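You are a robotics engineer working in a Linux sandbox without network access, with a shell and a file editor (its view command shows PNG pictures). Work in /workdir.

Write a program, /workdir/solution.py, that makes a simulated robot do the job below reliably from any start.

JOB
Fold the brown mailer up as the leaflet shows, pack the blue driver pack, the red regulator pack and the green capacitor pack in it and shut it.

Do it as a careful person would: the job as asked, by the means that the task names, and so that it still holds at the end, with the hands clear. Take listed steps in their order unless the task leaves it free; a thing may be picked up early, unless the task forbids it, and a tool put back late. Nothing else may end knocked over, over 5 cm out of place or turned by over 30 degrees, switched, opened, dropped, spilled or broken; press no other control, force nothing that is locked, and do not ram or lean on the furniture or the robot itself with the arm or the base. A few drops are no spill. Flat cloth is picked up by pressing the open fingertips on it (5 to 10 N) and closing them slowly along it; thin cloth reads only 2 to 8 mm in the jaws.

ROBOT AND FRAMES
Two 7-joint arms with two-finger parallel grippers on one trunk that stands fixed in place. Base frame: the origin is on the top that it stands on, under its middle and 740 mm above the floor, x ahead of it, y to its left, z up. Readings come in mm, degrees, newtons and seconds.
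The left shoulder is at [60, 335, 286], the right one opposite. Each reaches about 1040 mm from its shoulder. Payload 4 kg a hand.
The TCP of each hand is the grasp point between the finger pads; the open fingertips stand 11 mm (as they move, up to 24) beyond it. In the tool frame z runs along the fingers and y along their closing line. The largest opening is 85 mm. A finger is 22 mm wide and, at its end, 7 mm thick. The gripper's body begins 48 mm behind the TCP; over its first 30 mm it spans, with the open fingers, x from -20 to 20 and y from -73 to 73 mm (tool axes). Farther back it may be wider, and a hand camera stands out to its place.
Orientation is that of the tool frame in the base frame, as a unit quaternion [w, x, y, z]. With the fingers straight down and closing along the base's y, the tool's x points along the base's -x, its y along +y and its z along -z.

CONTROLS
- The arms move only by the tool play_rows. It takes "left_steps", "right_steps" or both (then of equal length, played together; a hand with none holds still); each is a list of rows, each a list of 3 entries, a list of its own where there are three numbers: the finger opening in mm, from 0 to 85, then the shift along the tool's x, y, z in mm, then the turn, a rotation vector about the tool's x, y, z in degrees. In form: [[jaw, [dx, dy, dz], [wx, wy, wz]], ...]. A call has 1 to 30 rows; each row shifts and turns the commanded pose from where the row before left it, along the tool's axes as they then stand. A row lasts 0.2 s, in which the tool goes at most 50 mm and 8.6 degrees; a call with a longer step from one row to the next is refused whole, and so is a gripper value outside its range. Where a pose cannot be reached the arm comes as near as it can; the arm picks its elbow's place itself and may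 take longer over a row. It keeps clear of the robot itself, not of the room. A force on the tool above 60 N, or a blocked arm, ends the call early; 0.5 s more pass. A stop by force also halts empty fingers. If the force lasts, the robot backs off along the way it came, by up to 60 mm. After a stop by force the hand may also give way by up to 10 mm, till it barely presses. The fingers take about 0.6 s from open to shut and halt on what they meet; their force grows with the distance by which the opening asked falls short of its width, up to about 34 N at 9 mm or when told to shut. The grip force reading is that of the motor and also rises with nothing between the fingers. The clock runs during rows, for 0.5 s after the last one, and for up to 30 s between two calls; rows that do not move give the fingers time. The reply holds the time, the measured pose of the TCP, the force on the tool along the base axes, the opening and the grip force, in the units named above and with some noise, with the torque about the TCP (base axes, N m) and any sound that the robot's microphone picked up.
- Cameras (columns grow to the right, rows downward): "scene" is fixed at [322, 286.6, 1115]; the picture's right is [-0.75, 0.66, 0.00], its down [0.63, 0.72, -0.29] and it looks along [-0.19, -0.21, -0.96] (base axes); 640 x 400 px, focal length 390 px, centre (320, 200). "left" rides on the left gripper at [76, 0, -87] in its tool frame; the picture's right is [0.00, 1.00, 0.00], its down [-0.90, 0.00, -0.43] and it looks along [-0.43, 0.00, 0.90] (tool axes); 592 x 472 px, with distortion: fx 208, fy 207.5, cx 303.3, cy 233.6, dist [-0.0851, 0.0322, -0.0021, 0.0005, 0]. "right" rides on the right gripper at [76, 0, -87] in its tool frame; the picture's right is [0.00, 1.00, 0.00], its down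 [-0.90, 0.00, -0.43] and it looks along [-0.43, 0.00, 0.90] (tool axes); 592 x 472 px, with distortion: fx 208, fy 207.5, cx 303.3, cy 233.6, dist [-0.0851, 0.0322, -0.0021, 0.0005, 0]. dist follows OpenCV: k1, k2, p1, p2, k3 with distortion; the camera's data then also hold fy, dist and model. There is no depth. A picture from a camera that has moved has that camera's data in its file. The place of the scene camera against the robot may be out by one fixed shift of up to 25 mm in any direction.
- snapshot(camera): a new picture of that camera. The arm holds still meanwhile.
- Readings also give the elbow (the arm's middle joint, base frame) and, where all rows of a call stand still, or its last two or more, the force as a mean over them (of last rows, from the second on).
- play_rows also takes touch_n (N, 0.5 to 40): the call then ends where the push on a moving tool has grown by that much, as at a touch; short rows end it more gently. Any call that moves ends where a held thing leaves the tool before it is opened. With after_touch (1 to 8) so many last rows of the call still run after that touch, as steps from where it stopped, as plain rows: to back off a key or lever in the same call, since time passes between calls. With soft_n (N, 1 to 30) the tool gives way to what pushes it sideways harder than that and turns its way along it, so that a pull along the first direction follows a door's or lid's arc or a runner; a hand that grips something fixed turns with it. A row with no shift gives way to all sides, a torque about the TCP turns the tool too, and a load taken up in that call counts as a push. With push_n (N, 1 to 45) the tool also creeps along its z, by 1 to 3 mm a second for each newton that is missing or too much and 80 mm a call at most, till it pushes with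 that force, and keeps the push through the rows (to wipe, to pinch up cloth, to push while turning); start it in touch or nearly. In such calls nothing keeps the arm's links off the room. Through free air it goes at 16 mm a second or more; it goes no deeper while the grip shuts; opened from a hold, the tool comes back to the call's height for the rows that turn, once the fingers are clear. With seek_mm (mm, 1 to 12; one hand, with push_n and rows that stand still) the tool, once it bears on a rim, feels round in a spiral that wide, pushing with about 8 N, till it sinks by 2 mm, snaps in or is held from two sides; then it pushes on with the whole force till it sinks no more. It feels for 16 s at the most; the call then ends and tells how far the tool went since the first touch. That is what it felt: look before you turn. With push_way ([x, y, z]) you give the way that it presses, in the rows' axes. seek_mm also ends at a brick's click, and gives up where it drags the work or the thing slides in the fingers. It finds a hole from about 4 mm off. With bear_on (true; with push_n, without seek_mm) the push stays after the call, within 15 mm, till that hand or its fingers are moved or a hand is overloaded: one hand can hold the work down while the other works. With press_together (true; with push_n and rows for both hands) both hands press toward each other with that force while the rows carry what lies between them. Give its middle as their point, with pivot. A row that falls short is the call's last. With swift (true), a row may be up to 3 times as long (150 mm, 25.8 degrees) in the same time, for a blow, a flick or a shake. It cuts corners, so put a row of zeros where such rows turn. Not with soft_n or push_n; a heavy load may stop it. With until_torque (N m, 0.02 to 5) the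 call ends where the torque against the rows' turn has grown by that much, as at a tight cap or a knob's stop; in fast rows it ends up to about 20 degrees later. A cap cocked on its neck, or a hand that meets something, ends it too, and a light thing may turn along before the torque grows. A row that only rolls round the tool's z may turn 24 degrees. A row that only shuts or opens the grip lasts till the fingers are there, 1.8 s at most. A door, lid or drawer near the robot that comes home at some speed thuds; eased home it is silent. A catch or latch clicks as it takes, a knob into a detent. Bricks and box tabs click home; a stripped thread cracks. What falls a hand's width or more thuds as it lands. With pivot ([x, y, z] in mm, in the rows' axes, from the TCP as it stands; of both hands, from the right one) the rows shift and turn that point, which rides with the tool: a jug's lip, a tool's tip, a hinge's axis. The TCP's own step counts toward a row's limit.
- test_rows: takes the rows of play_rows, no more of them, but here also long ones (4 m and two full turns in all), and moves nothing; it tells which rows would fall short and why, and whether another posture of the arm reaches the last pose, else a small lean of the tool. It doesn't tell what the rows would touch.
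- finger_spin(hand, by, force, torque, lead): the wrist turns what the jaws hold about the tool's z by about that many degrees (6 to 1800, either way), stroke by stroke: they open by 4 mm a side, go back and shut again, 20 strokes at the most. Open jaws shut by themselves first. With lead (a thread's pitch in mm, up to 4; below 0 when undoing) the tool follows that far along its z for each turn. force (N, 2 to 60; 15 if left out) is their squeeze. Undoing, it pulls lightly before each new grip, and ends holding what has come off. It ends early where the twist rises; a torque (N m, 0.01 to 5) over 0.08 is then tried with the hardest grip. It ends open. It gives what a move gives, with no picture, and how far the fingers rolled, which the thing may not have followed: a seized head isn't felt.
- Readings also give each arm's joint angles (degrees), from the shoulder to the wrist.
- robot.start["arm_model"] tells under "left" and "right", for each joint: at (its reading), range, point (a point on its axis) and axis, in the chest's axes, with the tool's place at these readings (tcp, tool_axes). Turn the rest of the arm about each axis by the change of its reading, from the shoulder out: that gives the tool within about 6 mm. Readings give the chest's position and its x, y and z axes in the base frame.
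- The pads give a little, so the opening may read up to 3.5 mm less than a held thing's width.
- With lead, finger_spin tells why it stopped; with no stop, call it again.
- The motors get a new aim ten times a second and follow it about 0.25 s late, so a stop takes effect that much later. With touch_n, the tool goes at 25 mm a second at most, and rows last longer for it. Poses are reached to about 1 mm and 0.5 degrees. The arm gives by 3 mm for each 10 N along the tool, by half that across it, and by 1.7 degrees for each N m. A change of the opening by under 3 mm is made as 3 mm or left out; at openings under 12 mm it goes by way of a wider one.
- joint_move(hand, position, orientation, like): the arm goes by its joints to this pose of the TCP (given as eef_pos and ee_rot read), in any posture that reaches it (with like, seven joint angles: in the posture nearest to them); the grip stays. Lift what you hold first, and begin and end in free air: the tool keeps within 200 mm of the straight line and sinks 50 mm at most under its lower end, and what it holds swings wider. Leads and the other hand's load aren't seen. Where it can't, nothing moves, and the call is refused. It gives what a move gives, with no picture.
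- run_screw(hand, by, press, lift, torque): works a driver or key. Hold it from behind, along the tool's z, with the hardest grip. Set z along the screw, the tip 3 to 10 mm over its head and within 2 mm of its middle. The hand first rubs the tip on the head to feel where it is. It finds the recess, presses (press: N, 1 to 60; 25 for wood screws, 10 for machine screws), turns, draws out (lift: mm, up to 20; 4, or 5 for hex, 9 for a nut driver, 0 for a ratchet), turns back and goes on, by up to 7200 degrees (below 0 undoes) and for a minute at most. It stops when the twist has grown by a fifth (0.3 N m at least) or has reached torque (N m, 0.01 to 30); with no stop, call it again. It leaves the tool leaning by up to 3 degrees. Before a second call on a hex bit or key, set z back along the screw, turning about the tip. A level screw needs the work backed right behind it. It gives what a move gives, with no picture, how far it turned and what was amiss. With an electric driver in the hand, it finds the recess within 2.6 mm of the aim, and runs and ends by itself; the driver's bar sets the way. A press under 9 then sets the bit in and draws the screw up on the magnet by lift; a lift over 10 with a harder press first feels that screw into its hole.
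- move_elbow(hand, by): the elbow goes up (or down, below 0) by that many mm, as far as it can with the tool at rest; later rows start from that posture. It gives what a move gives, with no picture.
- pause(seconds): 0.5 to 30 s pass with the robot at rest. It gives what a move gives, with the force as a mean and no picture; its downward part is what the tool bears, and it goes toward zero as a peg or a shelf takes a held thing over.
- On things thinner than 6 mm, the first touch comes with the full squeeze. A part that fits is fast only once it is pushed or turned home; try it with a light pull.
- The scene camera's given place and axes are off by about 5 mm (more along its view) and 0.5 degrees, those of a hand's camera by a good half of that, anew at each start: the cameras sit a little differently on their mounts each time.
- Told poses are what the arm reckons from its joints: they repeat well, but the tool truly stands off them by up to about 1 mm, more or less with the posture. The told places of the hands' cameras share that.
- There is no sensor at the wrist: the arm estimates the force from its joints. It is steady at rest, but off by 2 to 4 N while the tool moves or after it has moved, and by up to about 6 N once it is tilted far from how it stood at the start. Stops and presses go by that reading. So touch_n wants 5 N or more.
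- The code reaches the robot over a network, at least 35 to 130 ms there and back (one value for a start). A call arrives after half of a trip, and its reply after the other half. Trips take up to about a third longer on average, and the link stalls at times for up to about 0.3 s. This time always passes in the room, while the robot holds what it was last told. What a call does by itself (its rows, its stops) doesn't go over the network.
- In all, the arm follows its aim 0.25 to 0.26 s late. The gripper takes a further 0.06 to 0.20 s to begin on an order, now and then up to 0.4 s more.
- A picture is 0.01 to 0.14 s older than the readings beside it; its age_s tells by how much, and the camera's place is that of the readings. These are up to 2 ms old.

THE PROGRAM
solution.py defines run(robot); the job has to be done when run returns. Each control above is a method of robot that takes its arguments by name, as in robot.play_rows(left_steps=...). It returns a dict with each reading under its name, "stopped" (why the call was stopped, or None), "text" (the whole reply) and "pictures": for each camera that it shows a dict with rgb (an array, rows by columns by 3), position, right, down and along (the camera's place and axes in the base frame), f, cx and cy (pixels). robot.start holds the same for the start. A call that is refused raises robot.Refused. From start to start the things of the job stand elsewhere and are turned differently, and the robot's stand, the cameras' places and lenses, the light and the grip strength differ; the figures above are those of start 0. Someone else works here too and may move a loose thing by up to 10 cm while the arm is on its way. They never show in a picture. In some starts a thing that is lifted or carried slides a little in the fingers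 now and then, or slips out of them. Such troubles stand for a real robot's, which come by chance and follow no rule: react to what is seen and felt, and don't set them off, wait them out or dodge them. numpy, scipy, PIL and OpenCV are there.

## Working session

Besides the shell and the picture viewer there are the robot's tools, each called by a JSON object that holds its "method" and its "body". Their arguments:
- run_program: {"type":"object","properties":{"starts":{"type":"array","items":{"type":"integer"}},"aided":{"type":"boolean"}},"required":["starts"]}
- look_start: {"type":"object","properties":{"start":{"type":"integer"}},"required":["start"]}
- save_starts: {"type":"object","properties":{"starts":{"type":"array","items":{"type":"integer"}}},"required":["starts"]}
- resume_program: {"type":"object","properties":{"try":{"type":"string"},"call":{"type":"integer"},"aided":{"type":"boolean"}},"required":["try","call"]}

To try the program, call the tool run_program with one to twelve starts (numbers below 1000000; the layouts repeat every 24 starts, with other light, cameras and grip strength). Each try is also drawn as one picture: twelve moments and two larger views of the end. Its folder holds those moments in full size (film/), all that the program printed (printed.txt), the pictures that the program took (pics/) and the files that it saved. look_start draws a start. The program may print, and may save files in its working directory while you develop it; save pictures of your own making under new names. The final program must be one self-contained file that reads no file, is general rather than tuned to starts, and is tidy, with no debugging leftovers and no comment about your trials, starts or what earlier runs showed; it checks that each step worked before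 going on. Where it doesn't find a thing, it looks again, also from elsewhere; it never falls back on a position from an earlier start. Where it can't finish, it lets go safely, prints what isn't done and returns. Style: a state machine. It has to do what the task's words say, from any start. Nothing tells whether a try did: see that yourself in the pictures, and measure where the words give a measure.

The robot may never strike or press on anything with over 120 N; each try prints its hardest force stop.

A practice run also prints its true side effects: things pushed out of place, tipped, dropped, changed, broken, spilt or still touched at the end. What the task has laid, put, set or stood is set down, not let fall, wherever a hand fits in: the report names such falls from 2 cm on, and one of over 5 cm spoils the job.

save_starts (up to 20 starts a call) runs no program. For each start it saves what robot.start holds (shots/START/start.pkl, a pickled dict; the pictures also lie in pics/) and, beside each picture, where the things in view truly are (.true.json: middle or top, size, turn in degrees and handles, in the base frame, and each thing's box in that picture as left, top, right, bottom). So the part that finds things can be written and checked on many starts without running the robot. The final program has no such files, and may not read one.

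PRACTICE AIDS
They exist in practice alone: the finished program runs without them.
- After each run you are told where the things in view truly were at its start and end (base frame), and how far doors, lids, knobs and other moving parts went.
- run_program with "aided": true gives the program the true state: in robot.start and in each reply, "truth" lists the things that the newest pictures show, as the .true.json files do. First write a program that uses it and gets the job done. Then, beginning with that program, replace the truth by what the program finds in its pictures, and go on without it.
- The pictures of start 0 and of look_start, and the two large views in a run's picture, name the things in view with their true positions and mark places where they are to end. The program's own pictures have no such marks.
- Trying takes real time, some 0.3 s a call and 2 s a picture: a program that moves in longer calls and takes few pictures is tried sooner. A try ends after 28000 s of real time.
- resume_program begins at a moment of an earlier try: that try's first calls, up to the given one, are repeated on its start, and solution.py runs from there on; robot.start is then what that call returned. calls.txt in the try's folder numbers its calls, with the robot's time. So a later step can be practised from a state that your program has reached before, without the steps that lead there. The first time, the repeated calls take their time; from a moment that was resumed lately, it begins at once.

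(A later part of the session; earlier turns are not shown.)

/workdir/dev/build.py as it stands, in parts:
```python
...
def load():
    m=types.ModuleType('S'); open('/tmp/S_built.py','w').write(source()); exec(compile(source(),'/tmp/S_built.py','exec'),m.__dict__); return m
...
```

{"method": "run_program", "body": {"starts": [1,2,4,0,8,16,21,22], "aided": true}}

```text
start 1: the program ran to its end; ended at 44 s after 34 calls; force stops 0; side effects: none; picture: runs/044_start1/film.png
truly, at the start (base frame, mm): brown mailer middle [133.0, -49.0, 2.0], turned -87.0 degrees; blue driver pack middle [270.0, 323.0, 11.0], turned -20.0 degrees; brown mailer inside top [137.0, -49.0, 3.0], turned -87.0 degrees; red regulator pack middle [333.0, -305.0, 11.0], turned -164.0 degrees; green capacitor pack middle [239.0, 219.0, 11.0], turned -104.0 degrees; leaflet middle [475.0, 315.0, 133.0], turned -79.0 degrees; brown mailer right lid wing middle [322.0, -152.0, 2.0], turned to 0.0 degrees (shut 90.0, open 0.0); brown mailer tuck flap middle [404.0, -36.0, 2.0], turned to -0.0 degrees (shut 90.0, open 0.0); brown mailer left lid wing middle [311.0, 72.0, 2.0], turned to 0.0 degrees (shut 90.0, open 0.0); brown mailer lid middle [317.0, -40.0, 2.0], turned to -0.0 degrees (shut 90.0, open 0.0); brown mailer right back ear middle [230.0, -166.0, 2.0], turned to 0.0 degrees (shut 90.0, open 0.0); brown mailer back wall middle [226.0, -44.0, 2.0], turned to -0.0 degrees (shut 90.0, open 0.0); brown mailer left back ear middle [218.0, 77.0, 2.0], turned to 0.0 degrees (shut 90.0, open 0.0); brown mailer right outer wall middle [140.0, -181.0, 2.0], turned to -0.0 degrees (shut 90.0, open 0.0); brown mailer right wall top middle [141.0, -218.0, 2.0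], turned to 0.0 degrees (shut 90.0, open 0.0); brown mailer right inner wall middle [143.0, -254.0, 2.0], turned to 0.0 degrees (shut 90.0, open 0.0)
truly, at the end (base frame, mm): brown mailer middle [133.0, -49.0, 2.0], turned -87.0 degrees; blue driver pack middle [270.0, 323.0, 11.0], turned -20.0 degrees; brown mailer inside top [137.0, -49.0, 3.0], turned -87.0 degrees; red regulator pack middle [333.0, -305.0, 11.0], turned -164.0 degrees; green capacitor pack middle [239.0, 219.0, 11.0], turned -104.0 degrees
truly, parts that move: brown mailer right lid wing turns from 90 (shut) to 0 (open) degrees: 0 at the start, 0 to 0 on the way, 0 at the end; brown mailer tuck flap turns from 90 (shut) to 0 (open) degrees: -0 at the start, -0 to -0 on the way, -0 at the end; brown mailer left lid wing turns from 90 (shut) to 0 (open) degrees: 0 at the start, 0 to 0 on the way, 0 at the end; brown mailer lid turns from 90 (shut) to 0 (open) degrees: -0 at the start, -0 to -0 on the way, -0 at the end; brown mailer right back ear turns from 90 (shut) to 0 (open) degrees: 0 at the start, 0 to 0 on the way, 0 at the end; brown mailer back wall turns from 90 (shut) to 0 (open) degrees: -0 at the start, -0 to -0 on the way, -0 at the end; brown mailer left back ear turns from 90 (shut) to 0 (open) degrees: 0 at the start, 0 to 0 on the way, 0 at the end; brown mailer right outer wall turns from 90 (shut) to 0 (open) degrees: -0 at the start, -0 to -0 on the way, -0 at the end

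start 2: the program ran to its end; ended at 54 s after 38 calls; force stops 0; side effects: spares capacitor is still touched; picture: runs/044_start2/film.png
truly, at the start (base frame, mm): brown mailer middle [151.0, -6.0, 2.0], turned -104.0 degrees; blue driver pack middle [55.0, 206.0, 11.0], turned 1.0 degrees; brown mailer inside top [155.0, -7.0, 3.0], turned -104.0 degrees; red regulator pack middle [179.0, -416.0, 11.0], turned 180.0 degrees; green capacitor pack middle [214.0, 363.0, 11.0], turned 48.0 degrees; leaflet middle [428.0, 330.0, 133.0], turned -85.0 degrees; brown mailer tuck flap middle [414.0, -73.0, 2.0], turned to -0.0 degrees (shut 90.0, open 0.0); brown mailer lid middle [329.0, -52.0, 2.0], turned to -0.0 degrees (shut 90.0, open 0.0); brown mailer left lid wing middle [357.0, 57.0, 2.0], turned to 0.0 degrees (shut 90.0, open 0.0); brown mailer right lid wing middle [302.0, -160.0, 2.0], turned to 0.0 degrees (shut 90.0, open 0.0); brown mailer back wall middle [241.0, -29.0, 2.0], turned to -0.0 degrees (shut 90.0, open 0.0); brown mailer left back ear middle [270.0, 89.0, 2.0], turned to 0.0 degrees (shut 90.0, open 0.0); brown mailer right back ear middle [210.0, -146.0, 2.0], turned to 0.0 degrees (shut 90.0, open 0.0); brown mailer left inner wall middle [202.0, 193.0, 2.0], turned to 0.0 degrees (shut 90.0, open 0.0)
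truly, at the end (base frame, mm): brown mailer middle [151.0, -6.0, 2.0], turned -104.0 degrees; blue driver pack middle [55.0, 206.0, 11.0], turned 1.0 degrees; brown mailer inside top [155.0, -7.0, 3.0], turned -104.0 degrees; red regulator pack middle [179.0, -416.0, 11.0], turned 180.0 degrees; green capacitor pack middle [208.0, 345.0, 11.0], turned 74.0 degrees; brown mailer left inner wall middle [202.0, 193.0, 2.0], turned to 0.0 degrees (shut 90.0, open 0.0); leaflet middle [428.0, 330.0, 133.0], turned -85.0 degrees; brown mailer left wall top middle [193.0, 157.0, 2.0], turned to 0.0 degrees (shut 90.0, open 0.0); brown mailer left outer wall middle [184.0, 122.0, 2.0], turned to -0.0 degrees (shut 90.0, open 0.0); brown mailer left front ear middle [93.0, 134.0, 2.0], turned to -0.0 degrees (shut 90.0, open 0.0); brown mailer left back ear middle [270.0, 89.0, 2.0], turned to 0.0 degrees (shut 90.0, open 0.0); brown mailer left lid wing middle [357.0, 57.0, 2.0], turned to 0.0 degrees (shut 90.0, open 0.0); brown mailer front wall middle [62.0, 17.0, 2.0], turned to 0.0 degrees (shut 90.0, open 0.0); brown mailer back wall middle [241.0, -29.0, 2.0], turned to -0.0 degrees (shut 90.0, open 0.0); brown mailer lid middle [329.0, -52.0, 2.0], turned to -0.0 degrees (shut 90.0, open 0.0)
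truly, parts that move: brown mailer tuck flap turns from 90 (shut) to 0 (open) degrees: -0 at the start, -0 to -0 on the way, -0 at the end; brown mailer lid turns from 90 (shut) to 0 (open) degrees: -0 at the start, -0 to -0 on the way, -0 at the end; brown mailer left lid wing turns from 90 (shut) to 0 (open) degrees: 0 at the start, 0 to 0 on the way, 0 at the end; brown mailer right lid wing turns from 90 (shut) to 0 (open) degrees: 0 at the start, 0 to 0 on the way, 0 at the end; brown mailer back wall turns from 90 (shut) to 0 (open) degrees: -0 at the start, -0 to -0 on the way, -0 at the end; brown mailer left back ear turns from 90 (shut) to 0 (open) degrees: 0 at the start, 0 to 0 on the way, 0 at the end; brown mailer right back ear turns from 90 (shut) to 0 (open) degrees: 0 at the start, 0 to 0 on the way, 0 at the end; brown mailer left inner wall turns from 90 (shut) to 0 (open) degrees: 0 at the start, 0 to 0 on the way, 0 at the end

start 4: the program ran to its end; ended at 196 s after 77 calls; force stops 1, the hardest at 67 N; side effects: tinted lamp is still touched; spares regulator is still touched; picture: runs/044_start4/film.png
truly, at the start (base frame, mm): brown mailer middle [197.0, 367.0, 2.0], turned -100.0 degrees; blue driver pack middle [46.0, 730.0, 11.0], turned -81.0 degrees; brown mailer inside top [200.0, 366.0, 3.0], turned -100.0 degrees; red regulator pack middle [228.0, 41.0, 11.0], turned 120.0 degrees; green capacitor pack middle [306.0, 679.0, 11.0], turned 46.0 degrees; leaflet middle [482.0, -428.0, 133.0], turned -90.0 degrees; leaflet middle [512.0, 729.0, 133.0], turned -93.0 degrees; brown mailer left lid wing middle [397.0, 445.0, 2.0], turned to 0.0 degrees (shut 90.0, open 0.0); brown mailer left back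 ear middle [308.0, 470.0, 2.0], turned to 0.0 degrees (shut 90.0, open 0.0); card divider middle [246.0, -200.0, 48.0], turned -90.0 degrees; brown mailer left inner wall middle [232.0, 569.0, 2.0], turned to 0.0 degrees (shut 90.0, open 0.0); brown mailer left wall top middle [226.0, 533.0, 2.0], turned to 0.0 degrees (shut 90.0, open 0.0); brown mailer left outer wall middle [220.0, 497.0, 2.0], turned to -0.0 degrees (shut 90.0, open 0.0); card divider middle [202.0, -200.0, 48.0], turned -90.0 degrees; brown mailer lid middle [377.0, 335.0, 2.0], turned to -0.0 degrees (shut 90.0, open 0.0); grid tote middle [180.0, -430.0, 36.0], turned -90.0 degrees
truly, at the end (base frame, mm): brown mailer middle [347.0, 263.0, 2.0], turned -158.0 degrees; blue driver pack middle [46.0, 730.0, 11.0], turned -81.0 degrees; brown mailer inside top [348.0, 260.0, 3.0], turned -158.0 degrees; red regulator pack middle [243.0, -598.0, 131.0], turned 120.0 degrees; green capacitor pack middle [306.0, 679.0, 11.0], turned 46.0 degrees; yellow stick lamp middle [246.0, -613.0, 63.0], turned 70.0 degrees; green stick lamp middle [180.0, -611.0, 63.0], turned 110.0 degrees; lamp carrier middle [180.0, -675.0, 14.0], turned -90.0 degrees; green stick lamp middle [116.0, -611.0, 63.0], turned -50.0 degrees; red stick lamp middle [116.0, -675.0, 63.0], turned 150.0 degrees; green stick lamp middle [116.0, -739.0, 63.0], turned 30.0 degrees; grid tote middle [180.0, -430.0, 36.0], turned -90.0 degrees; leaflet middle [482.0, -428.0, 133.0], turned -90.0 degrees; brown mailer left front ear middle [431.0, 372.0, 34.0], turned to -25.3 degrees (shut 90.0, open 0.0); brown mailer front wall middle [325.0, 318.0, 35.0], turned to 89.7 degrees (shut 90.0, open 0.0); brown mailer left outer wall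 middle [470.0, 312.0, 2.0], turned to 0.1 degrees (shut 90.0, open 0.0)
truly, parts that move: brown mailer left lid wing turns from 90 (shut) to 0 (open) degrees: 0 at the start, 0 to 0 on the way, 0 at the end; brown mailer left back ear turns from 90 (shut) to 0 (open) degrees: 0 at the start, 0 to 0 on the way, 0 at the end; brown mailer left inner wall turns from 90 (shut) to 0 (open) degrees: 0 at the start, 0 to 0 on the way, 0 at the end; brown mailer left wall top turns from 90 (shut) to 0 (open) degrees: 0 at the start, 0 to 0 on the way, 0 at the end; brown mailer left outer wall turns from 90 (shut) to 0 (open) degrees: -0 at the start, -0 to 0.2 on the way, 0.1 at the end; brown mailer lid turns from 90 (shut) to 0 (open) degrees: -0 at the start, -0 to 0.3 on the way, 0 at the end; brown mailer tuck flap turns from 90 (shut) to 0 (open) degrees: -0 at the start, -0 to -0 on the way, 0 at the end; brown mailer back wall turns from 90 (shut) to 0 (open) degrees: -0 at the start, -0 to -0 on the way, 0 at the end

start 0: the program ran to its end; ended at 443 s after 170 calls; force stops 0; side effects: spares driver is still touched; picture: runs/044_start0/film.png
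truly, at the start (base frame, mm): brown mailer middle [181.0, 98.0, 2.0], turned 71.0 degrees; blue driver pack middle [194.0, -206.0, 11.0], turned -6.0 degrees; brown mailer inside top [177.0, 100.0, 3.0], turned 71.0 degrees; red regulator pack middle [234.0, 477.0, 11.0], turned 129.0 degrees; green capacitor pack middle [15.0, -207.0, 11.0], turned -74.0 degrees; brown mailer front wall middle [268.0, 68.0, 2.0], turned to 0.0 degrees (shut 90.0, open 0.0); brown mailer left front ear middle [227.0, -46.0, 2.0], turned to -0.0 degrees (shut 90.0, open 0.0); brown mailer right front ear middle [307.0, 182.0, 2.0], turned to -0.0 degrees (shut 90.0, open 0.0); brown mailer left outer wall middle [137.0, -26.0, 2.0], turned to -0.0 degrees (shut 90.0, open 0.0); brown mailer right outer wall middle [225.0, 223.0, 2.0], turned to -0.0 degrees (shut 90.0, open 0.0); brown mailer left wall top middle [125.0, -61.0, 2.0], turned to 0.0 degrees (shut 90.0, open 0.0); brown mailer right wall top middle [237.0, 257.0, 2.0], turned to 0.0 degrees (shut 90.0, open 0.0); brown mailer left inner wall middle [113.0, -95.0, 2.0], turned to 0.0 degrees (shut 90.0, open 0.0); brown mailer right inner wall middle [249.0, 292.0, 2.0], turned to 0.0 degrees (shut 90.0, open 0.0); brown mailer back wall middle [94.0, 129.0, 2.0], turned to -0.0 degrees (shut 90.0, open 0.0); brown mailer left back ear middle [55.0, 14.0, 2.0], turned to 0.0 degrees (shut 90.0, open 0.0)
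truly, at the end (base frame, mm): brown mailer middle [213.0, 119.0, 2.0], turned 42.0 degrees; blue driver pack middle [246.0, -200.0, 11.0], turned -6.0 degrees; brown mailer inside top [211.0, 122.0, 3.0], turned 42.0 degrees; red regulator pack middle [234.0, 477.0, 11.0], turned 129.0 degrees; green capacitor pack middle [202.0, -330.0, 11.0], turned 180.0 degrees; brown mailer left front ear middle [172.0, -13.0, 33.0], turned to -24.6 degrees (shut 90.0, open 0.0); brown mailer left inner wall middle [61.0, -18.0, 3.0], turned to 0.9 degrees (shut 90.0, open 0.0); brown mailer left wall top middle [88.0, 6.0, 2.0], turned to 0.9 degrees (shut 90.0, open 0.0); brown mailer left outer wall middle [115.0, 31.0, 2.0], turned to 0.1 degrees (shut 90.0, open 0.0); brown mailer front wall middle [253.0, 75.0, 35.0], turned to 88.7 degrees (shut 90.0, open 0.0); brown mailer left back ear middle [75.0, 92.0, 31.0], turned to 0.1 degrees (shut 90.0, open 0.0); brown mailer left lid wing middle [46.0, 138.0, 105.0], turned to 1.1 degrees (shut 90.0, open 0.0); brown mailer right front ear middle [306.0, 158.0, 34.0], turned to 90.2 degrees (shut 90.0, open 0.0); brown mailer back wall middle [165.0, 173.0, 32.0], turned to 65.9 degrees (shut 90.0, open 0.0); leaflet middle [-218.0, -173.0, 133.0], turned 95.0 degrees; brown mailer lid middle [129.0, 213.0, 104.0], turned to -19.6 degrees (shut 90.0, open 0.0)
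truly, parts that move: brown mailer front wall turns from 90 (shut) to 0 (open) degrees: 0 at the start, 0 to 152.3 on the way, 88.7 at the end; brown mailer left front ear turns from 90 (shut) to 0 (open) degrees: -0 at the start, -49.1 to -0 on the way, -24.6 at the end; brown mailer right front ear turns from 90 (shut) to 0 (open) degrees: -0 at the start, -49.1 to 156.4 on the way, 90.2 at the end; brown mailer left outer wall turns from 90 (shut) to 0 (open) degrees: -0 at the start, -0 to 7.6 on the way, 0.1 at the end; brown mailer right outer wall turns from 90 (shut) to 0 (open) degrees: -0 at the start, -0 to 0.8 on the way, 0.3 at the end; brown mailer left wall top turns from 90 (shut) to 0 (open) degrees: 0 at the start, 0 to 1.8 on the way, 0.9 at the end; brown mailer right wall top turns from 90 (shut) to 0 (open) degrees: 0 at the start, 0 to 0 on the way, -0 at the end; brown mailer left inner wall turns from 90 (shut) to 0 (open) degrees: 0 at the start, 0 to 1 on the way, 0.9 at the end

start 8: the program ran to its end; ended at 1008 s after 377 calls; force stops 0; side effects: none; picture: runs/044_start8/film.png
truly, at the start (base frame, mm): brown mailer middle [237.0, 100.0, 2.0], turned 80.0 degrees; blue driver pack middle [40.0, -153.0, 11.0], turned -53.0 degrees; brown mailer inside top [233.0, 100.0, 3.0], turned 80.0 degrees; red regulator pack middle [184.0, 428.0, 11.0], turned 153.0 degrees; green capacitor pack middle [287.0, -204.0, 11.0], turned -93.0 degrees; brown mailer left front ear middle [306.0, -35.0, 2.0], turned to -0.0 degrees (shut 90.0, open 0.0); brown mailer right front ear middle [348.0, 203.0, 2.0], turned to -0.0 degrees (shut 90.0, open 0.0); brown mailer front wall middle [328.0, 84.0, 2.0], turned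 to 0.0 degrees (shut 90.0, open 0.0); brown mailer right inner wall middle [273.0, 302.0, 2.0], turned to 0.0 degrees (shut 90.0, open 0.0); brown mailer right wall top middle [266.0, 266.0, 2.0], turned to 0.0 degrees (shut 90.0, open 0.0); brown mailer right outer wall middle [260.0, 230.0, 2.0], turned to -0.0 degrees (shut 90.0, open 0.0); brown mailer left outer wall middle [215.0, -30.0, 2.0], turned to -0.0 degrees (shut 90.0, open 0.0); brown mailer left wall top middle [208.0, -67.0, 2.0], turned to 0.0 degrees (shut 90.0, open 0.0); brown mailer left inner wall middle [202.0, -102.0, 2.0], turned to 0.0 degrees (shut 90.0, open 0.0); brown mailer right back ear middle [168.0, 235.0, 2.0], turned to 0.0 degrees (shut 90.0, open 0.0)
truly, at the end (base frame, mm): brown mailer middle [226.0, 175.0, 2.0], turned 26.0 degrees; blue driver pack middle [230.0, 168.0, 36.0], turned 25.0 degrees; brown mailer inside top [225.0, 179.0, 3.0], turned 26.0 degrees; red regulator pack middle [198.0, 163.0, 14.0], turned 116.0 degrees; green capacitor pack middle [250.0, 188.0, 14.0], turned 115.0 degrees; brown mailer tuck flap middle [211.0, 208.0, 196.0], turned to 65.7 degrees (shut 90.0, open 0.0); brown mailer lid middle [200.0, 231.0, 126.0], turned to -2.1 degrees (shut 90.0, open 0.0); brown mailer left lid wing middle [132.0, 171.0, 127.0], turned to 89.4 degrees (shut 90.0, open 0.0); brown mailer right lid wing middle [290.0, 246.0, 127.0], turned to 88.5 degrees (shut 90.0, open 0.0); brown mailer left wall top middle [141.0, 134.0, 69.0], turned to 80.5 degrees (shut 90.0, open 0.0); brown mailer left inner wall middle [144.0, 136.0, 37.0], turned to 98.8 degrees (shut 90.0, open 0.0); brown mailer front wall middle [252.0, 122.0, 35.0], turned to 89.0 degrees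 (shut 90.0, open 0.0); brown mailer left outer wall middle [138.0, 133.0, 35.0], turned to 89.7 degrees (shut 90.0, open 0.0); brown mailer right wall top middle [312.0, 216.0, 69.0], turned to 78.4 degrees (shut 90.0, open 0.0); brown mailer back wall middle [201.0, 229.0, 35.0], turned to 89.9 degrees (shut 90.0, open 0.0); brown mailer right inner wall middle [309.0, 215.0, 37.0], turned to 100.9 degrees (shut 90.0, open 0.0)
truly, parts that move: brown mailer left front ear turns from 90 (shut) to 0 (open) degrees: -0 at the start, -41.7 to 155.8 on the way, 89.5 at the end; brown mailer right front ear turns from 90 (shut) to 0 (open) degrees: -0 at the start, -41.7 to 154.6 on the way, 89.5 at the end; brown mailer front wall turns from 90 (shut) to 0 (open) degrees: 0 at the start, 0 to 150.4 on the way, 89 at the end; brown mailer right inner wall turns from 90 (shut) to 0 (open) degrees: 0 at the start, 0 to 109.3 on the way, 100.9 at the end; brown mailer right wall top turns from 90 (shut) to 0 (open) degrees: 0 at the start, 0 to 88.3 on the way, 78.4 at the end; brown mailer right outer wall turns from 90 (shut) to 0 (open) degrees: -0 at the start, -0 to 90.2 on the way, 89.7 at the end; brown mailer left outer wall turns from 90 (shut) to 0 (open) degrees: -0 at the start, -0 to 90.3 on the way, 89.7 at the end; brown mailer left wall top turns from 90 (shut) to 0 (open) degrees: 0 at the start, 0 to 99.3 on the way, 80.5 at the end

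start 16: the program ran to its end; ended at 559 s after 207 calls; force stops 0; side effects: spares regulator is still touched; picture: runs/044_start16/film.png
truly, at the start (base frame, mm): brown mailer middle [265.0, 9.0, 2.0], turned 84.0 degrees; blue driver pack middle [219.0, -319.0, 11.0], turned 160.0 degrees; brown mailer inside top [261.0, 9.0, 3.0], turned 84.0 degrees; green capacitor pack middle [7.0, -230.0, 11.0], turned 42.0 degrees; brown mailer front wall middle [356.0, -1.0, 2.0], turned to -0.0 degrees (shut 90.0, open 0.0); brown mailer right front ear middle [369.0, 119.0, 2.0], turned to -0.0 degrees (shut 90.0, open 0.0); brown mailer left front ear middle [342.0, -122.0, 2.0], turned to -0.0 degrees (shut 90.0, open 0.0); brown mailer right outer wall middle [279.0, 140.0, 2.0], turned to -0.0 degrees (shut 90.0, open 0.0); brown mailer right wall top middle [284.0, 177.0, 2.0], turned to 0.0 degrees (shut 90.0, open 0.0); brown mailer right inner wall middle [288.0, 213.0, 2.0], turned to 0.0 degrees (shut 90.0, open 0.0); brown mailer left inner wall middle [242.0, -195.0, 2.0], turned to 0.0 degrees (shut 90.0, open 0.0); brown mailer left outer wall middle [250.0, -122.0, 2.0], turned to -0.0 degrees (shut 90.0, open 0.0)
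truly, at the end (base frame, mm): brown mailer middle [299.0, -31.0, 2.0], turned 82.0 degrees; blue driver pack middle [219.0, -319.0, 11.0], turned 160.0 degrees; brown mailer inside top [295.0, -30.0, 3.0], turned 82.0 degrees; red regulator pack middle [287.0, -25.0, 302.0], turned -160.0 degrees; green capacitor pack middle [209.0, -479.0, 11.0], turned 29.0 degrees; brown mailer tuck flap middle [195.0, -16.0, 206.0], turned to 1.0 degrees (shut 90.0, open 0.0); brown mailer lid middle [222.0, -20.0, 123.0], turned to -19.1 degrees (shut 90.0, open 0.0); brown mailer right lid wing middle [238.0, 91.0, 123.0], turned to 0.1 degrees (shut 90.0, open 0.0); brown mailer left lid wing middle [207.0, -131.0, 123.0], turned to 1.0 degrees (shut 90.0, open 0.0); brown mailer right wall top middle [312.0, 63.0, 69.0], turned to 80.7 degrees (shut 90.0, open 0.0); brown mailer left wall top middle [285.0, -125.0, 69.0], turned to 80.8 degrees (shut 90.0, open 0.0); brown mailer back wall middle [241.0, -23.0, 35.0], turned to 90.3 degrees (shut 90.0, open 0.0); brown mailer front wall middle [358.0, -39.0, 35.0], turned to 89.1 degrees (shut 90.0, open 0.0); brown mailer right inner wall middle [312.0, 60.0, 37.0], turned to 98.6 degrees (shut 90.0, open 0.0); brown mailer right outer wall middle [313.0, 67.0, 35.0], turned to 89.7 degrees (shut 90.0, open 0.0); brown mailer right back ear middle [280.0, 68.0, 34.0], turned to 89.5 degrees (shut 90.0, open 0.0)
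truly, parts that move: brown mailer front wall turns from 90 (shut) to 0 (open) degrees: -0 at the start, -0 to 150.1 on the way, 89.1 at the end; brown mailer right front ear turns from 90 (shut) to 0 (open) degrees: -0 at the start, -40.5 to 155.6 on the way, 89.5 at the end; brown mailer left front ear turns from 90 (shut) to 0 (open) degrees: -0 at the start, -40.5 to 155.7 on the way, 89.5 at the end; brown mailer right outer wall turns from 90 (shut) to 0 (open) degrees: -0 at the start, -0 to 90.3 on the way, 89.7 at the end; brown mailer right wall top turns from 90 (shut) to 0 (open) degrees: 0 at the start, 0 to 99.4 on the way, 80.7 at the end; brown mailer right inner wall turns from 90 (shut) to 0 (open) degrees: 0 at the start, 0 to 98.6 on the way, 98.6 at the end; brown mailer left inner wall turns from 90 (shut) to 0 (open) degrees: 0 at the start, 0 to 98.6 on the way, 98.5 at the end; brown mailer left outer wall turns from 90 (shut) to 0 (open) degrees: -0 at the start, -0 to 90.4 on the way, 89.7 at the end

start 21: the program ran to its end; ended at 106 s after 53 calls; force stops 0; side effects: none; picture: runs/044_start21/film.png
truly, at the start (base frame, mm): brown mailer middle [169.0, -119.0, 2.0], turned 70.0 degrees; blue driver pack middle [325.0, -407.0, 11.0], turned -167.0 degrees; brown mailer inside top [165.0, -117.0, 3.0], turned 70.0 degrees; red regulator pack middle [165.0, 248.0, 11.0], turned 165.0 degrees; green capacitor pack middle [208.0, -432.0, 11.0], turned -167.0 degrees; brown mailer right front ear middle [295.0, -35.0, 2.0], turned to -0.0 degrees (shut 90.0, open 0.0); brown mailer front wall middle [256.0, -149.0, 2.0], turned to 0.0 degrees (shut 90.0, open 0.0); brown mailer right outer wall middle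 [213.0, 6.0, 2.0], turned to -0.0 degrees (shut 90.0, open 0.0); brown mailer right wall top middle [225.0, 41.0, 2.0], turned to 0.0 degrees (shut 90.0, open 0.0); brown mailer right inner wall middle [237.0, 75.0, 2.0], turned to 0.0 degrees (shut 90.0, open 0.0); brown mailer right back ear middle [123.0, 26.0, 2.0], turned to 0.0 degrees (shut 90.0, open 0.0); brown mailer left front ear middle [214.0, -263.0, 2.0], turned to -0.0 degrees (shut 90.0, open 0.0); brown mailer back wall middle [81.0, -88.0, 2.0], turned to -0.0 degrees (shut 90.0, open 0.0); brown mailer left outer wall middle [125.0, -243.0, 2.0], turned to -0.0 degrees (shut 90.0, open 0.0); brown mailer right lid wing middle [33.0, 48.0, 2.0], turned to 0.0 degrees (shut 90.0, open 0.0); brown mailer left wall top middle [112.0, -278.0, 2.0], turned to 0.0 degrees (shut 90.0, open 0.0)
truly, at the end (base frame, mm): brown mailer middle [167.0, -117.0, 2.0], turned 70.0 degrees; blue driver pack middle [325.0, -407.0, 11.0], turned -167.0 degrees; brown mailer inside top [164.0, -116.0, 3.0], turned 70.0 degrees; red regulator pack middle [165.0, 248.0, 11.0], turned 165.0 degrees; green capacitor pack middle [208.0, -432.0, 11.0], turned -167.0 degrees; brown mailer front wall middle [223.0, -137.0, 35.0], turned to 89.8 degrees (shut 90.0, open 0.0); card divider middle [286.0, 500.0, 48.0], turned 90.0 degrees; brown mailer right front ear middle [274.0, -29.0, 34.0], turned to -25.4 degrees (shut 90.0, open 0.0); brown mailer left front ear middle [194.0, -253.0, 34.0], turned to -25.4 degrees (shut 90.0, open 0.0); card divider middle [242.0, 500.0, 48.0], turned 90.0 degrees; card divider middle [198.0, 500.0, 48.0], turned 90.0 degrees; brown mailer right outer wall middle [212.0, 7.0, 2.0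], turned to 0.0 degrees (shut 90.0, open 0.0); brown mailer left outer wall middle [123.0, -242.0, 2.0], turned to 0.0 degrees (shut 90.0, open 0.0); brown mailer back wall middle [80.0, -86.0, 2.0], turned to 0.0 degrees (shut 90.0, open 0.0); divider block middle [220.0, 500.0, 13.0], turned 90.0 degrees; brown mailer right wall top middle [225.0, 42.0, 2.0], turned to -0.0 degrees (shut 90.0, open 0.0)
truly, parts that move: brown mailer right front ear turns from 90 (shut) to 0 (open) degrees: -0 at the start, -49.8 to -0 on the way, -25.4 at the end; brown mailer front wall turns from 90 (shut) to 0 (open) degrees: 0 at the start, 0 to 152.5 on the way, 89.8 at the end; brown mailer right outer wall turns from 90 (shut) to 0 (open) degrees: -0 at the start, -0 to -0 on the way, 0 at the end; brown mailer right wall top turns from 90 (shut) to 0 (open) degrees: 0 at the start, 0 to 0 on the way, -0 at the end; brown mailer right inner wall turns from 90 (shut) to 0 (open) degrees: 0 at the start, 0 to 0 on the way, -0 at the end; brown mailer right back ear turns from 90 (shut) to 0 (open) degrees: 0 at the start, 0 to 0.1 on the way, 0.1 at the end; brown mailer left front ear turns from 90 (shut) to 0 (open) degrees: -0 at the start, -49.8 to -0 on the way, -25.4 at the end; brown mailer back wall turns from 90 (shut) to 0 (open) degrees: -0 at the start, -0 to 0.1 on the way, 0 at the end

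start 22: the program ran to its end; ended at 444 s after 167 calls; force stops 0; side effects: none; picture: runs/044_start22/film.png
truly, at the start (base frame, mm): brown mailer middle [196.0, -93.0, 2.0], turned 76.0 degrees; blue driver pack middle [212.0, -385.0, 11.0], turned -114.0 degrees; brown mailer inside top [192.0, -92.0, 3.0], turned 76.0 degrees; red regulator pack middle [70.0, 150.0, 11.0], turned -1.0 degrees; brown mailer right front ear middle [315.0, 1.0, 2.0], turned to -0.0 degrees (shut 90.0, open 0.0); brown mailer front wall middle [285.0, -116.0, 2.0], turned to 0.0 degrees (shut 90.0, open 0.0); brown mailer right outer wall middle [229.0, 34.0, 2.0], turned to -0.0 degrees (shut 90.0, open 0.0); brown mailer right wall top middle [238.0, 70.0, 2.0], turned to 0.0 degrees (shut 90.0, open 0.0); brown mailer right inner wall middle [247.0, 105.0, 2.0], turned to 0.0 degrees (shut 90.0, open 0.0); brown mailer left front ear middle [254.0, -234.0, 2.0], turned to -0.0 degrees (shut 90.0, open 0.0); brown mailer right back ear middle [138.0, 47.0, 2.0], turned to 0.0 degrees (shut 90.0, open 0.0); brown mailer left outer wall middle [163.0, -221.0, 2.0], turned to -0.0 degrees (shut 90.0, open 0.0); brown mailer back wall middle [106.0, -70.0, 2.0], turned to -0.0 degrees (shut 90.0, open 0.0); brown mailer left wall top middle [154.0, -257.0, 2.0], turned to 0.0 degrees (shut 90.0, open 0.0); brown mailer left back ear middle [78.0, -188.0, 2.0], turned to 0.0 degrees (shut 90.0, open 0.0); brown mailer left inner wall middle [145.0, -292.0, 2.0], turned to 0.0 degrees (shut 90.0, open 0.0)
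truly, at the end (base frame, mm): brown mailer middle [137.0, -75.0, 2.0], turned -15.0 degrees; blue driver pack middle [238.0, -540.0, 11.0], turned -120.0 degrees; brown mailer inside top [138.0, -71.0, 3.0], turned -15.0 degrees; red regulator pack middle [70.0, 150.0, 11.0], turned -1.0 degrees; green capacitor pack middle [30.0, -540.0, 11.0], turned -120.0 degrees; card divider middle [136.0, 550.0, 48.0], turned 90.0 degrees; brown mailer tuck flap middle [188.0, 115.0, 159.0], turned to 1.1 degrees (shut 90.0, open 0.0)
truly, parts that move: brown mailer right front ear turns from 90 (shut) to 0 (open) degrees: -0 at the start, -56.7 to 155.5 on the way, 89.7 at the end; brown mailer front wall turns from 90 (shut) to 0 (open) degrees: 0 at the start, 0 to 154.5 on the way, 88.6 at the end; brown mailer right outer wall turns from 90 (shut) to 0 (open) degrees: -0 at the start, -0 to 8 on the way, 0.2 at the end; brown mailer right wall top turns from 90 (shut) to 0 (open) degrees: 0 at the start, 0 to 1.8 on the way, 0.8 at the end; brown mailer right inner wall turns from 90 (shut) to 0 (open) degrees: 0 at the start, 0 to 1 on the way, 0.9 at the end; brown mailer left front ear turns from 90 (shut) to 0 (open) degrees: -0 at the start, -56.7 to 155.4 on the way, 89.4 at the end; brown mailer right back ear turns from 90 (shut) to 0 (open) degrees: 0 at the start, 0 to 151.8 on the way, 86.9 at the end; brown mailer left outer wall turns from 90 (shut) to 0 (open) degrees: -0 at the start, -0 to 0.9 on the way, 0.1 at the end
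```

```bash
cd /workdir; for s in 2 4 0 8 16 21 22; do echo "--- $s"; tail -n 5 runs/044_start$s/log.txt | cut -c1-230; done; ls runs/044_start8/pic_* | wc -l
```

```text
--- 2
 42.5 == make_room  |151,-6,2 y-104 t0| 
   stopped 53: stopped in row 8 (left hand): the held thing left the tool; the commanded pose is now the measured one
TROUBLE the fingers did not get the green pack
 53.6 at L[-389 -31 32] F[-1 -1 1] g40 |151,-6,2 y-104 t0| 
 53.6 == end make_room  |151,-6,2 y-104 t0| 
--- 4
   plan 2s: ('way 2 by left', [(['left'], '(327.0, 243.0, -345.5 deg)')], ['red'])
   stopped 196: stopped in row 3 (right hand): the force on the tool passed its limit at 67 N (the readings are from after the stop); the commanded pose is now the me
TROUBLE stopped in row 3 (right hand): the force on the tool passed its limit at 67 N (the readings are from after the stop); the commanded pose is now the measured one
195.6 at R[419 769 103] F[1 -2 6] g55 |347,263,2 y-158 t0| 
195.6 == end back_wall  |347,263,2 y-158 t0| F=90 fe-=-25 fe+=-25
--- 0
432.9 == ears  |213,119,2 y42 t0| F=89 B=66 L=-20 T=1 fe-=-25 t-=1 i-=1 w-=1 fe+=90 be+=87
   plan 1s: ('way 0 by right', [(['right'], '(213.0, -101.0, -235.5 deg)')], ['blue', 'blue'])
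TROUBLE the fingers did not get the blue pack
443.2 at L[-236 -235 46] F[-1 -2 22] g0 |213,119,2 y42 t0| 
443.2 == end ears  |213,119,2 y42 t0| F=89 B=66 L=-20 T=1 fe-=-25 t-=1 i-=1 w-=1 fe+=90 be+=87
--- 8
1008.0 == lid  |226,175,2 y26 t0| F=89 B=90 L=-2 T=66 fe-=90 be-=90 o-=90 t-=80 i-=99 w-=89 fe+=90 be+=90 o+=90 t+=78 i+=101 w+=88 tab[90.3  2. ] tab[-90.3   1.7]
   plan 2s: None
TROUBLE no place was found where the arms can do this
1008.0 at  |226,175,2 y26 t0| 
1008.0 == end lid  |226,175,2 y26 t0| F=89 B=90 L=-2 T=66 fe-=90 be-=90 o-=90 t-=80 i-=99 w-=89 fe+=90 be+=90 o+=90 t+=78 i+=101 w+=88 tab[90.3  2. ] tab[-90.3   1.7]
--- 16
   plan 0s: ('way 1 by left', [], [])
   >>559 left hand out of reach, approached as far as the arm can: row 5 (row 5: joint 1 at its end (1 is at the shoulder); short by 8.0 mm and 5.0 degrees)
TROUBLE the left arm fell short
559.0 at  |299,-31,2 y82 t0| 
559.0 == end packs  |299,-31,2 y82 t0| F=89 B=90 L=-19 T=1 fe-=90 be-=90 o-=90 t-=81 i-=98 w-=1 fe+=90 be+=90 o+=90 t+=81 i+=99 tab[90.3  1.7] tab[-90.3   1.7]
--- 21
   plan 0s: ('way 2 by right', [], [])
   refused joint_move it found no way there; nothing moved
TROUBLE it found no way there; nothing moved
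105.2 at  |167,-117,2 y70 t0| F=90 fe-=-25 fe+=-25
105.2 == end front_wall  |167,-117,2 y70 t0| F=90 fe-=-25 fe+=-25
--- 22
   refused joint_move it found no way there; nothing moved
   refused joint_move it found no way there; nothing moved
TROUBLE it found no way there; nothing moved
443.5 at  |137,-75,2 y-15 t0| 
443.5 == end sides  |137,-75,2 y-15 t0| F=89 B=61 L=-18 T=1 fe-=89 be-=86 w-=1 fe+=90 be+=87 t+=1 i+=1 w+=1
77
```

```bash
cd /workdir
for s in 21 22 16 0; do echo "--- $s"; tail -n 6 runs/044_start$s/calls.txt | cut -c1-260; done; grep -c . runs/044_start0/log.txt; grep -n "plan\|==" runs/044_start0/log.txt | cut -c1-150
```

```text
--- 21
47 91.1 s play_rows
48 93.7 s play_rows
49 97.8 s joint_move
50 103.3 s joint_move
51 105.2 s play_rows
52 105.3 s snapshot
--- 22
160 435.5 s joint_move
161 437.0 s play_rows
162 437.1 s snapshot
163 439.6 s joint_move
164 439.6 s snapshot
165 443.5 s joint_move
--- 16
202 539.5 s snapshot
203 542.6 s play_rows
204 544.0 s play_rows
205 550.7 s play_rows
206 557.2 s play_rows
207 559.0 s play_rows
--- 0
165 432.9 s play_rows
166 432.9 s snapshot
167 438.5 s joint_move
168 440.0 s play_rows
169 440.1 s snapshot
170 443.2 s play_rows
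21
1:  0.0 == survey  |181,98,2 y71 t0| 
2: 41.3 == make_room  |181,98,2 y71 t0| 
4: 68.2 == make_room  |181,98,2 y71 t0| 
5: 68.2 == front_wall  |181,98,2 y71 t0| 
6:   plan 0s: ('way 11 by left', [], [])
7:133.8 == front_wall  |179,100,2 y71 t0| 
8:   plan 0s: ('way 11 by left', [], [])
9:190.5 == front_wall  |178,101,2 y71 t0| F=4
10:   plan 0s: ('way 11 by left', [], [])
11:247.2 == front_wall  |176,103,2 y72 t0| F=90 fe-=-24 fe+=-24
12:247.2 == back_wall  |176,103,2 y72 t0| F=90 fe-=-24 fe+=-24
13:   plan 1s: ('way 1 by left', [(['right'], '(216.0, 103.0, -33.0 deg)')], [])
14:345.4 == back_wall  |214,102,2 y-33 t0| F=89 B=70 L=-20 T=1 fe-=-25 t-=1 w-=1 fe+=-24
15:345.4 == ears  |214,102,2 y-33 t0| F=89 B=70 L=-20 T=1 fe-=-25 t-=1 w-=1 fe+=-24
16:   plan 0s: ('way 0 by left', [(['right'], '(214.0, 122.0, 42.0 deg)')], [])
17:432.9 == ears  |213,119,2 y42 t0| F=89 B=66 L=-20 T=1 fe-=-25 t-=1 i-=1 w-=1 fe+=90 be+=87
18:   plan 1s: ('way 0 by right', [(['right'], '(213.0, -101.0, -235.5 deg)')], ['blue', 'blue'])
21:443.2 == end ears  |213,119,2 y42 t0| F=89 B=66 L=-20 T=1 fe-=-25 t-=1 i-=1 w-=1 fe+=90 be+=87
```

```bash
cd /workdir; cat > dev/sheet.py <<'E'
import glob,pickle,cv2,numpy as np,sys
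def files(run,start): return sorted(glob.glob(f'/workdir/runs/{run}_start{start}/pic_*.pkl'),key=lambda f:f.split('pic_')[1])
def pics(run,start): return [pickle.load(open(f,'rb')) for f in files(run,start)]
def sheet(ims,cols,out='/workdir/tmp/a.png',scale=1):
    if scale!=1: ims=[cv2.resize(i,None,fx=scale,fy=scale,interpolation=cv2.INTER_AREA) for i in ims]
    h=max(i.shape[0] for i in ims); w=max(i.shape[1] for i in ims)
    ims=[np.pad(i,((0,h-i.shape[0]),(0,w-i.shape[1]),(0,0))) for i in ims]; ims+=[0*ims[0]]*(-len(ims)%cols)
    cv2.imwrite(out,np.vstack([np.hstack(ims[i:i+cols]) for i in range(0,len(ims),cols)])[:,:,::-1])
E
python3 - <<'E'
import sys; sys.path.insert(0,'/workdir/dev')
from sheet import *
P=pics('044',21); Q=pics('044',0)
sheet([p['pic']['rgb'] for p in P[8:12]+[P[0],P[2]]+[P[-1],Q[-1]]],4,scale=.75)
print([ (p['t'],p['tag']) for p in P[-3:]], Q[-1]['tag'],'blue driver pack' in Q[-1]['fresh'],Q[-1]['truth']['blue driver pack'])
E
```

```text
[(54.6, 'see'), (64.2, 'see'), (105.2, ('inspect', ('front',)))] ('pack', 'blue') True {'name': 'blue driver pack', 'centre': [194.0, -206.0, 11.0], 'size': [100.0, 40.0, 22.0], 'yaw': -6.0, 'tilt': 0, 'foot_top_z': [0.0, 22.0]}
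```

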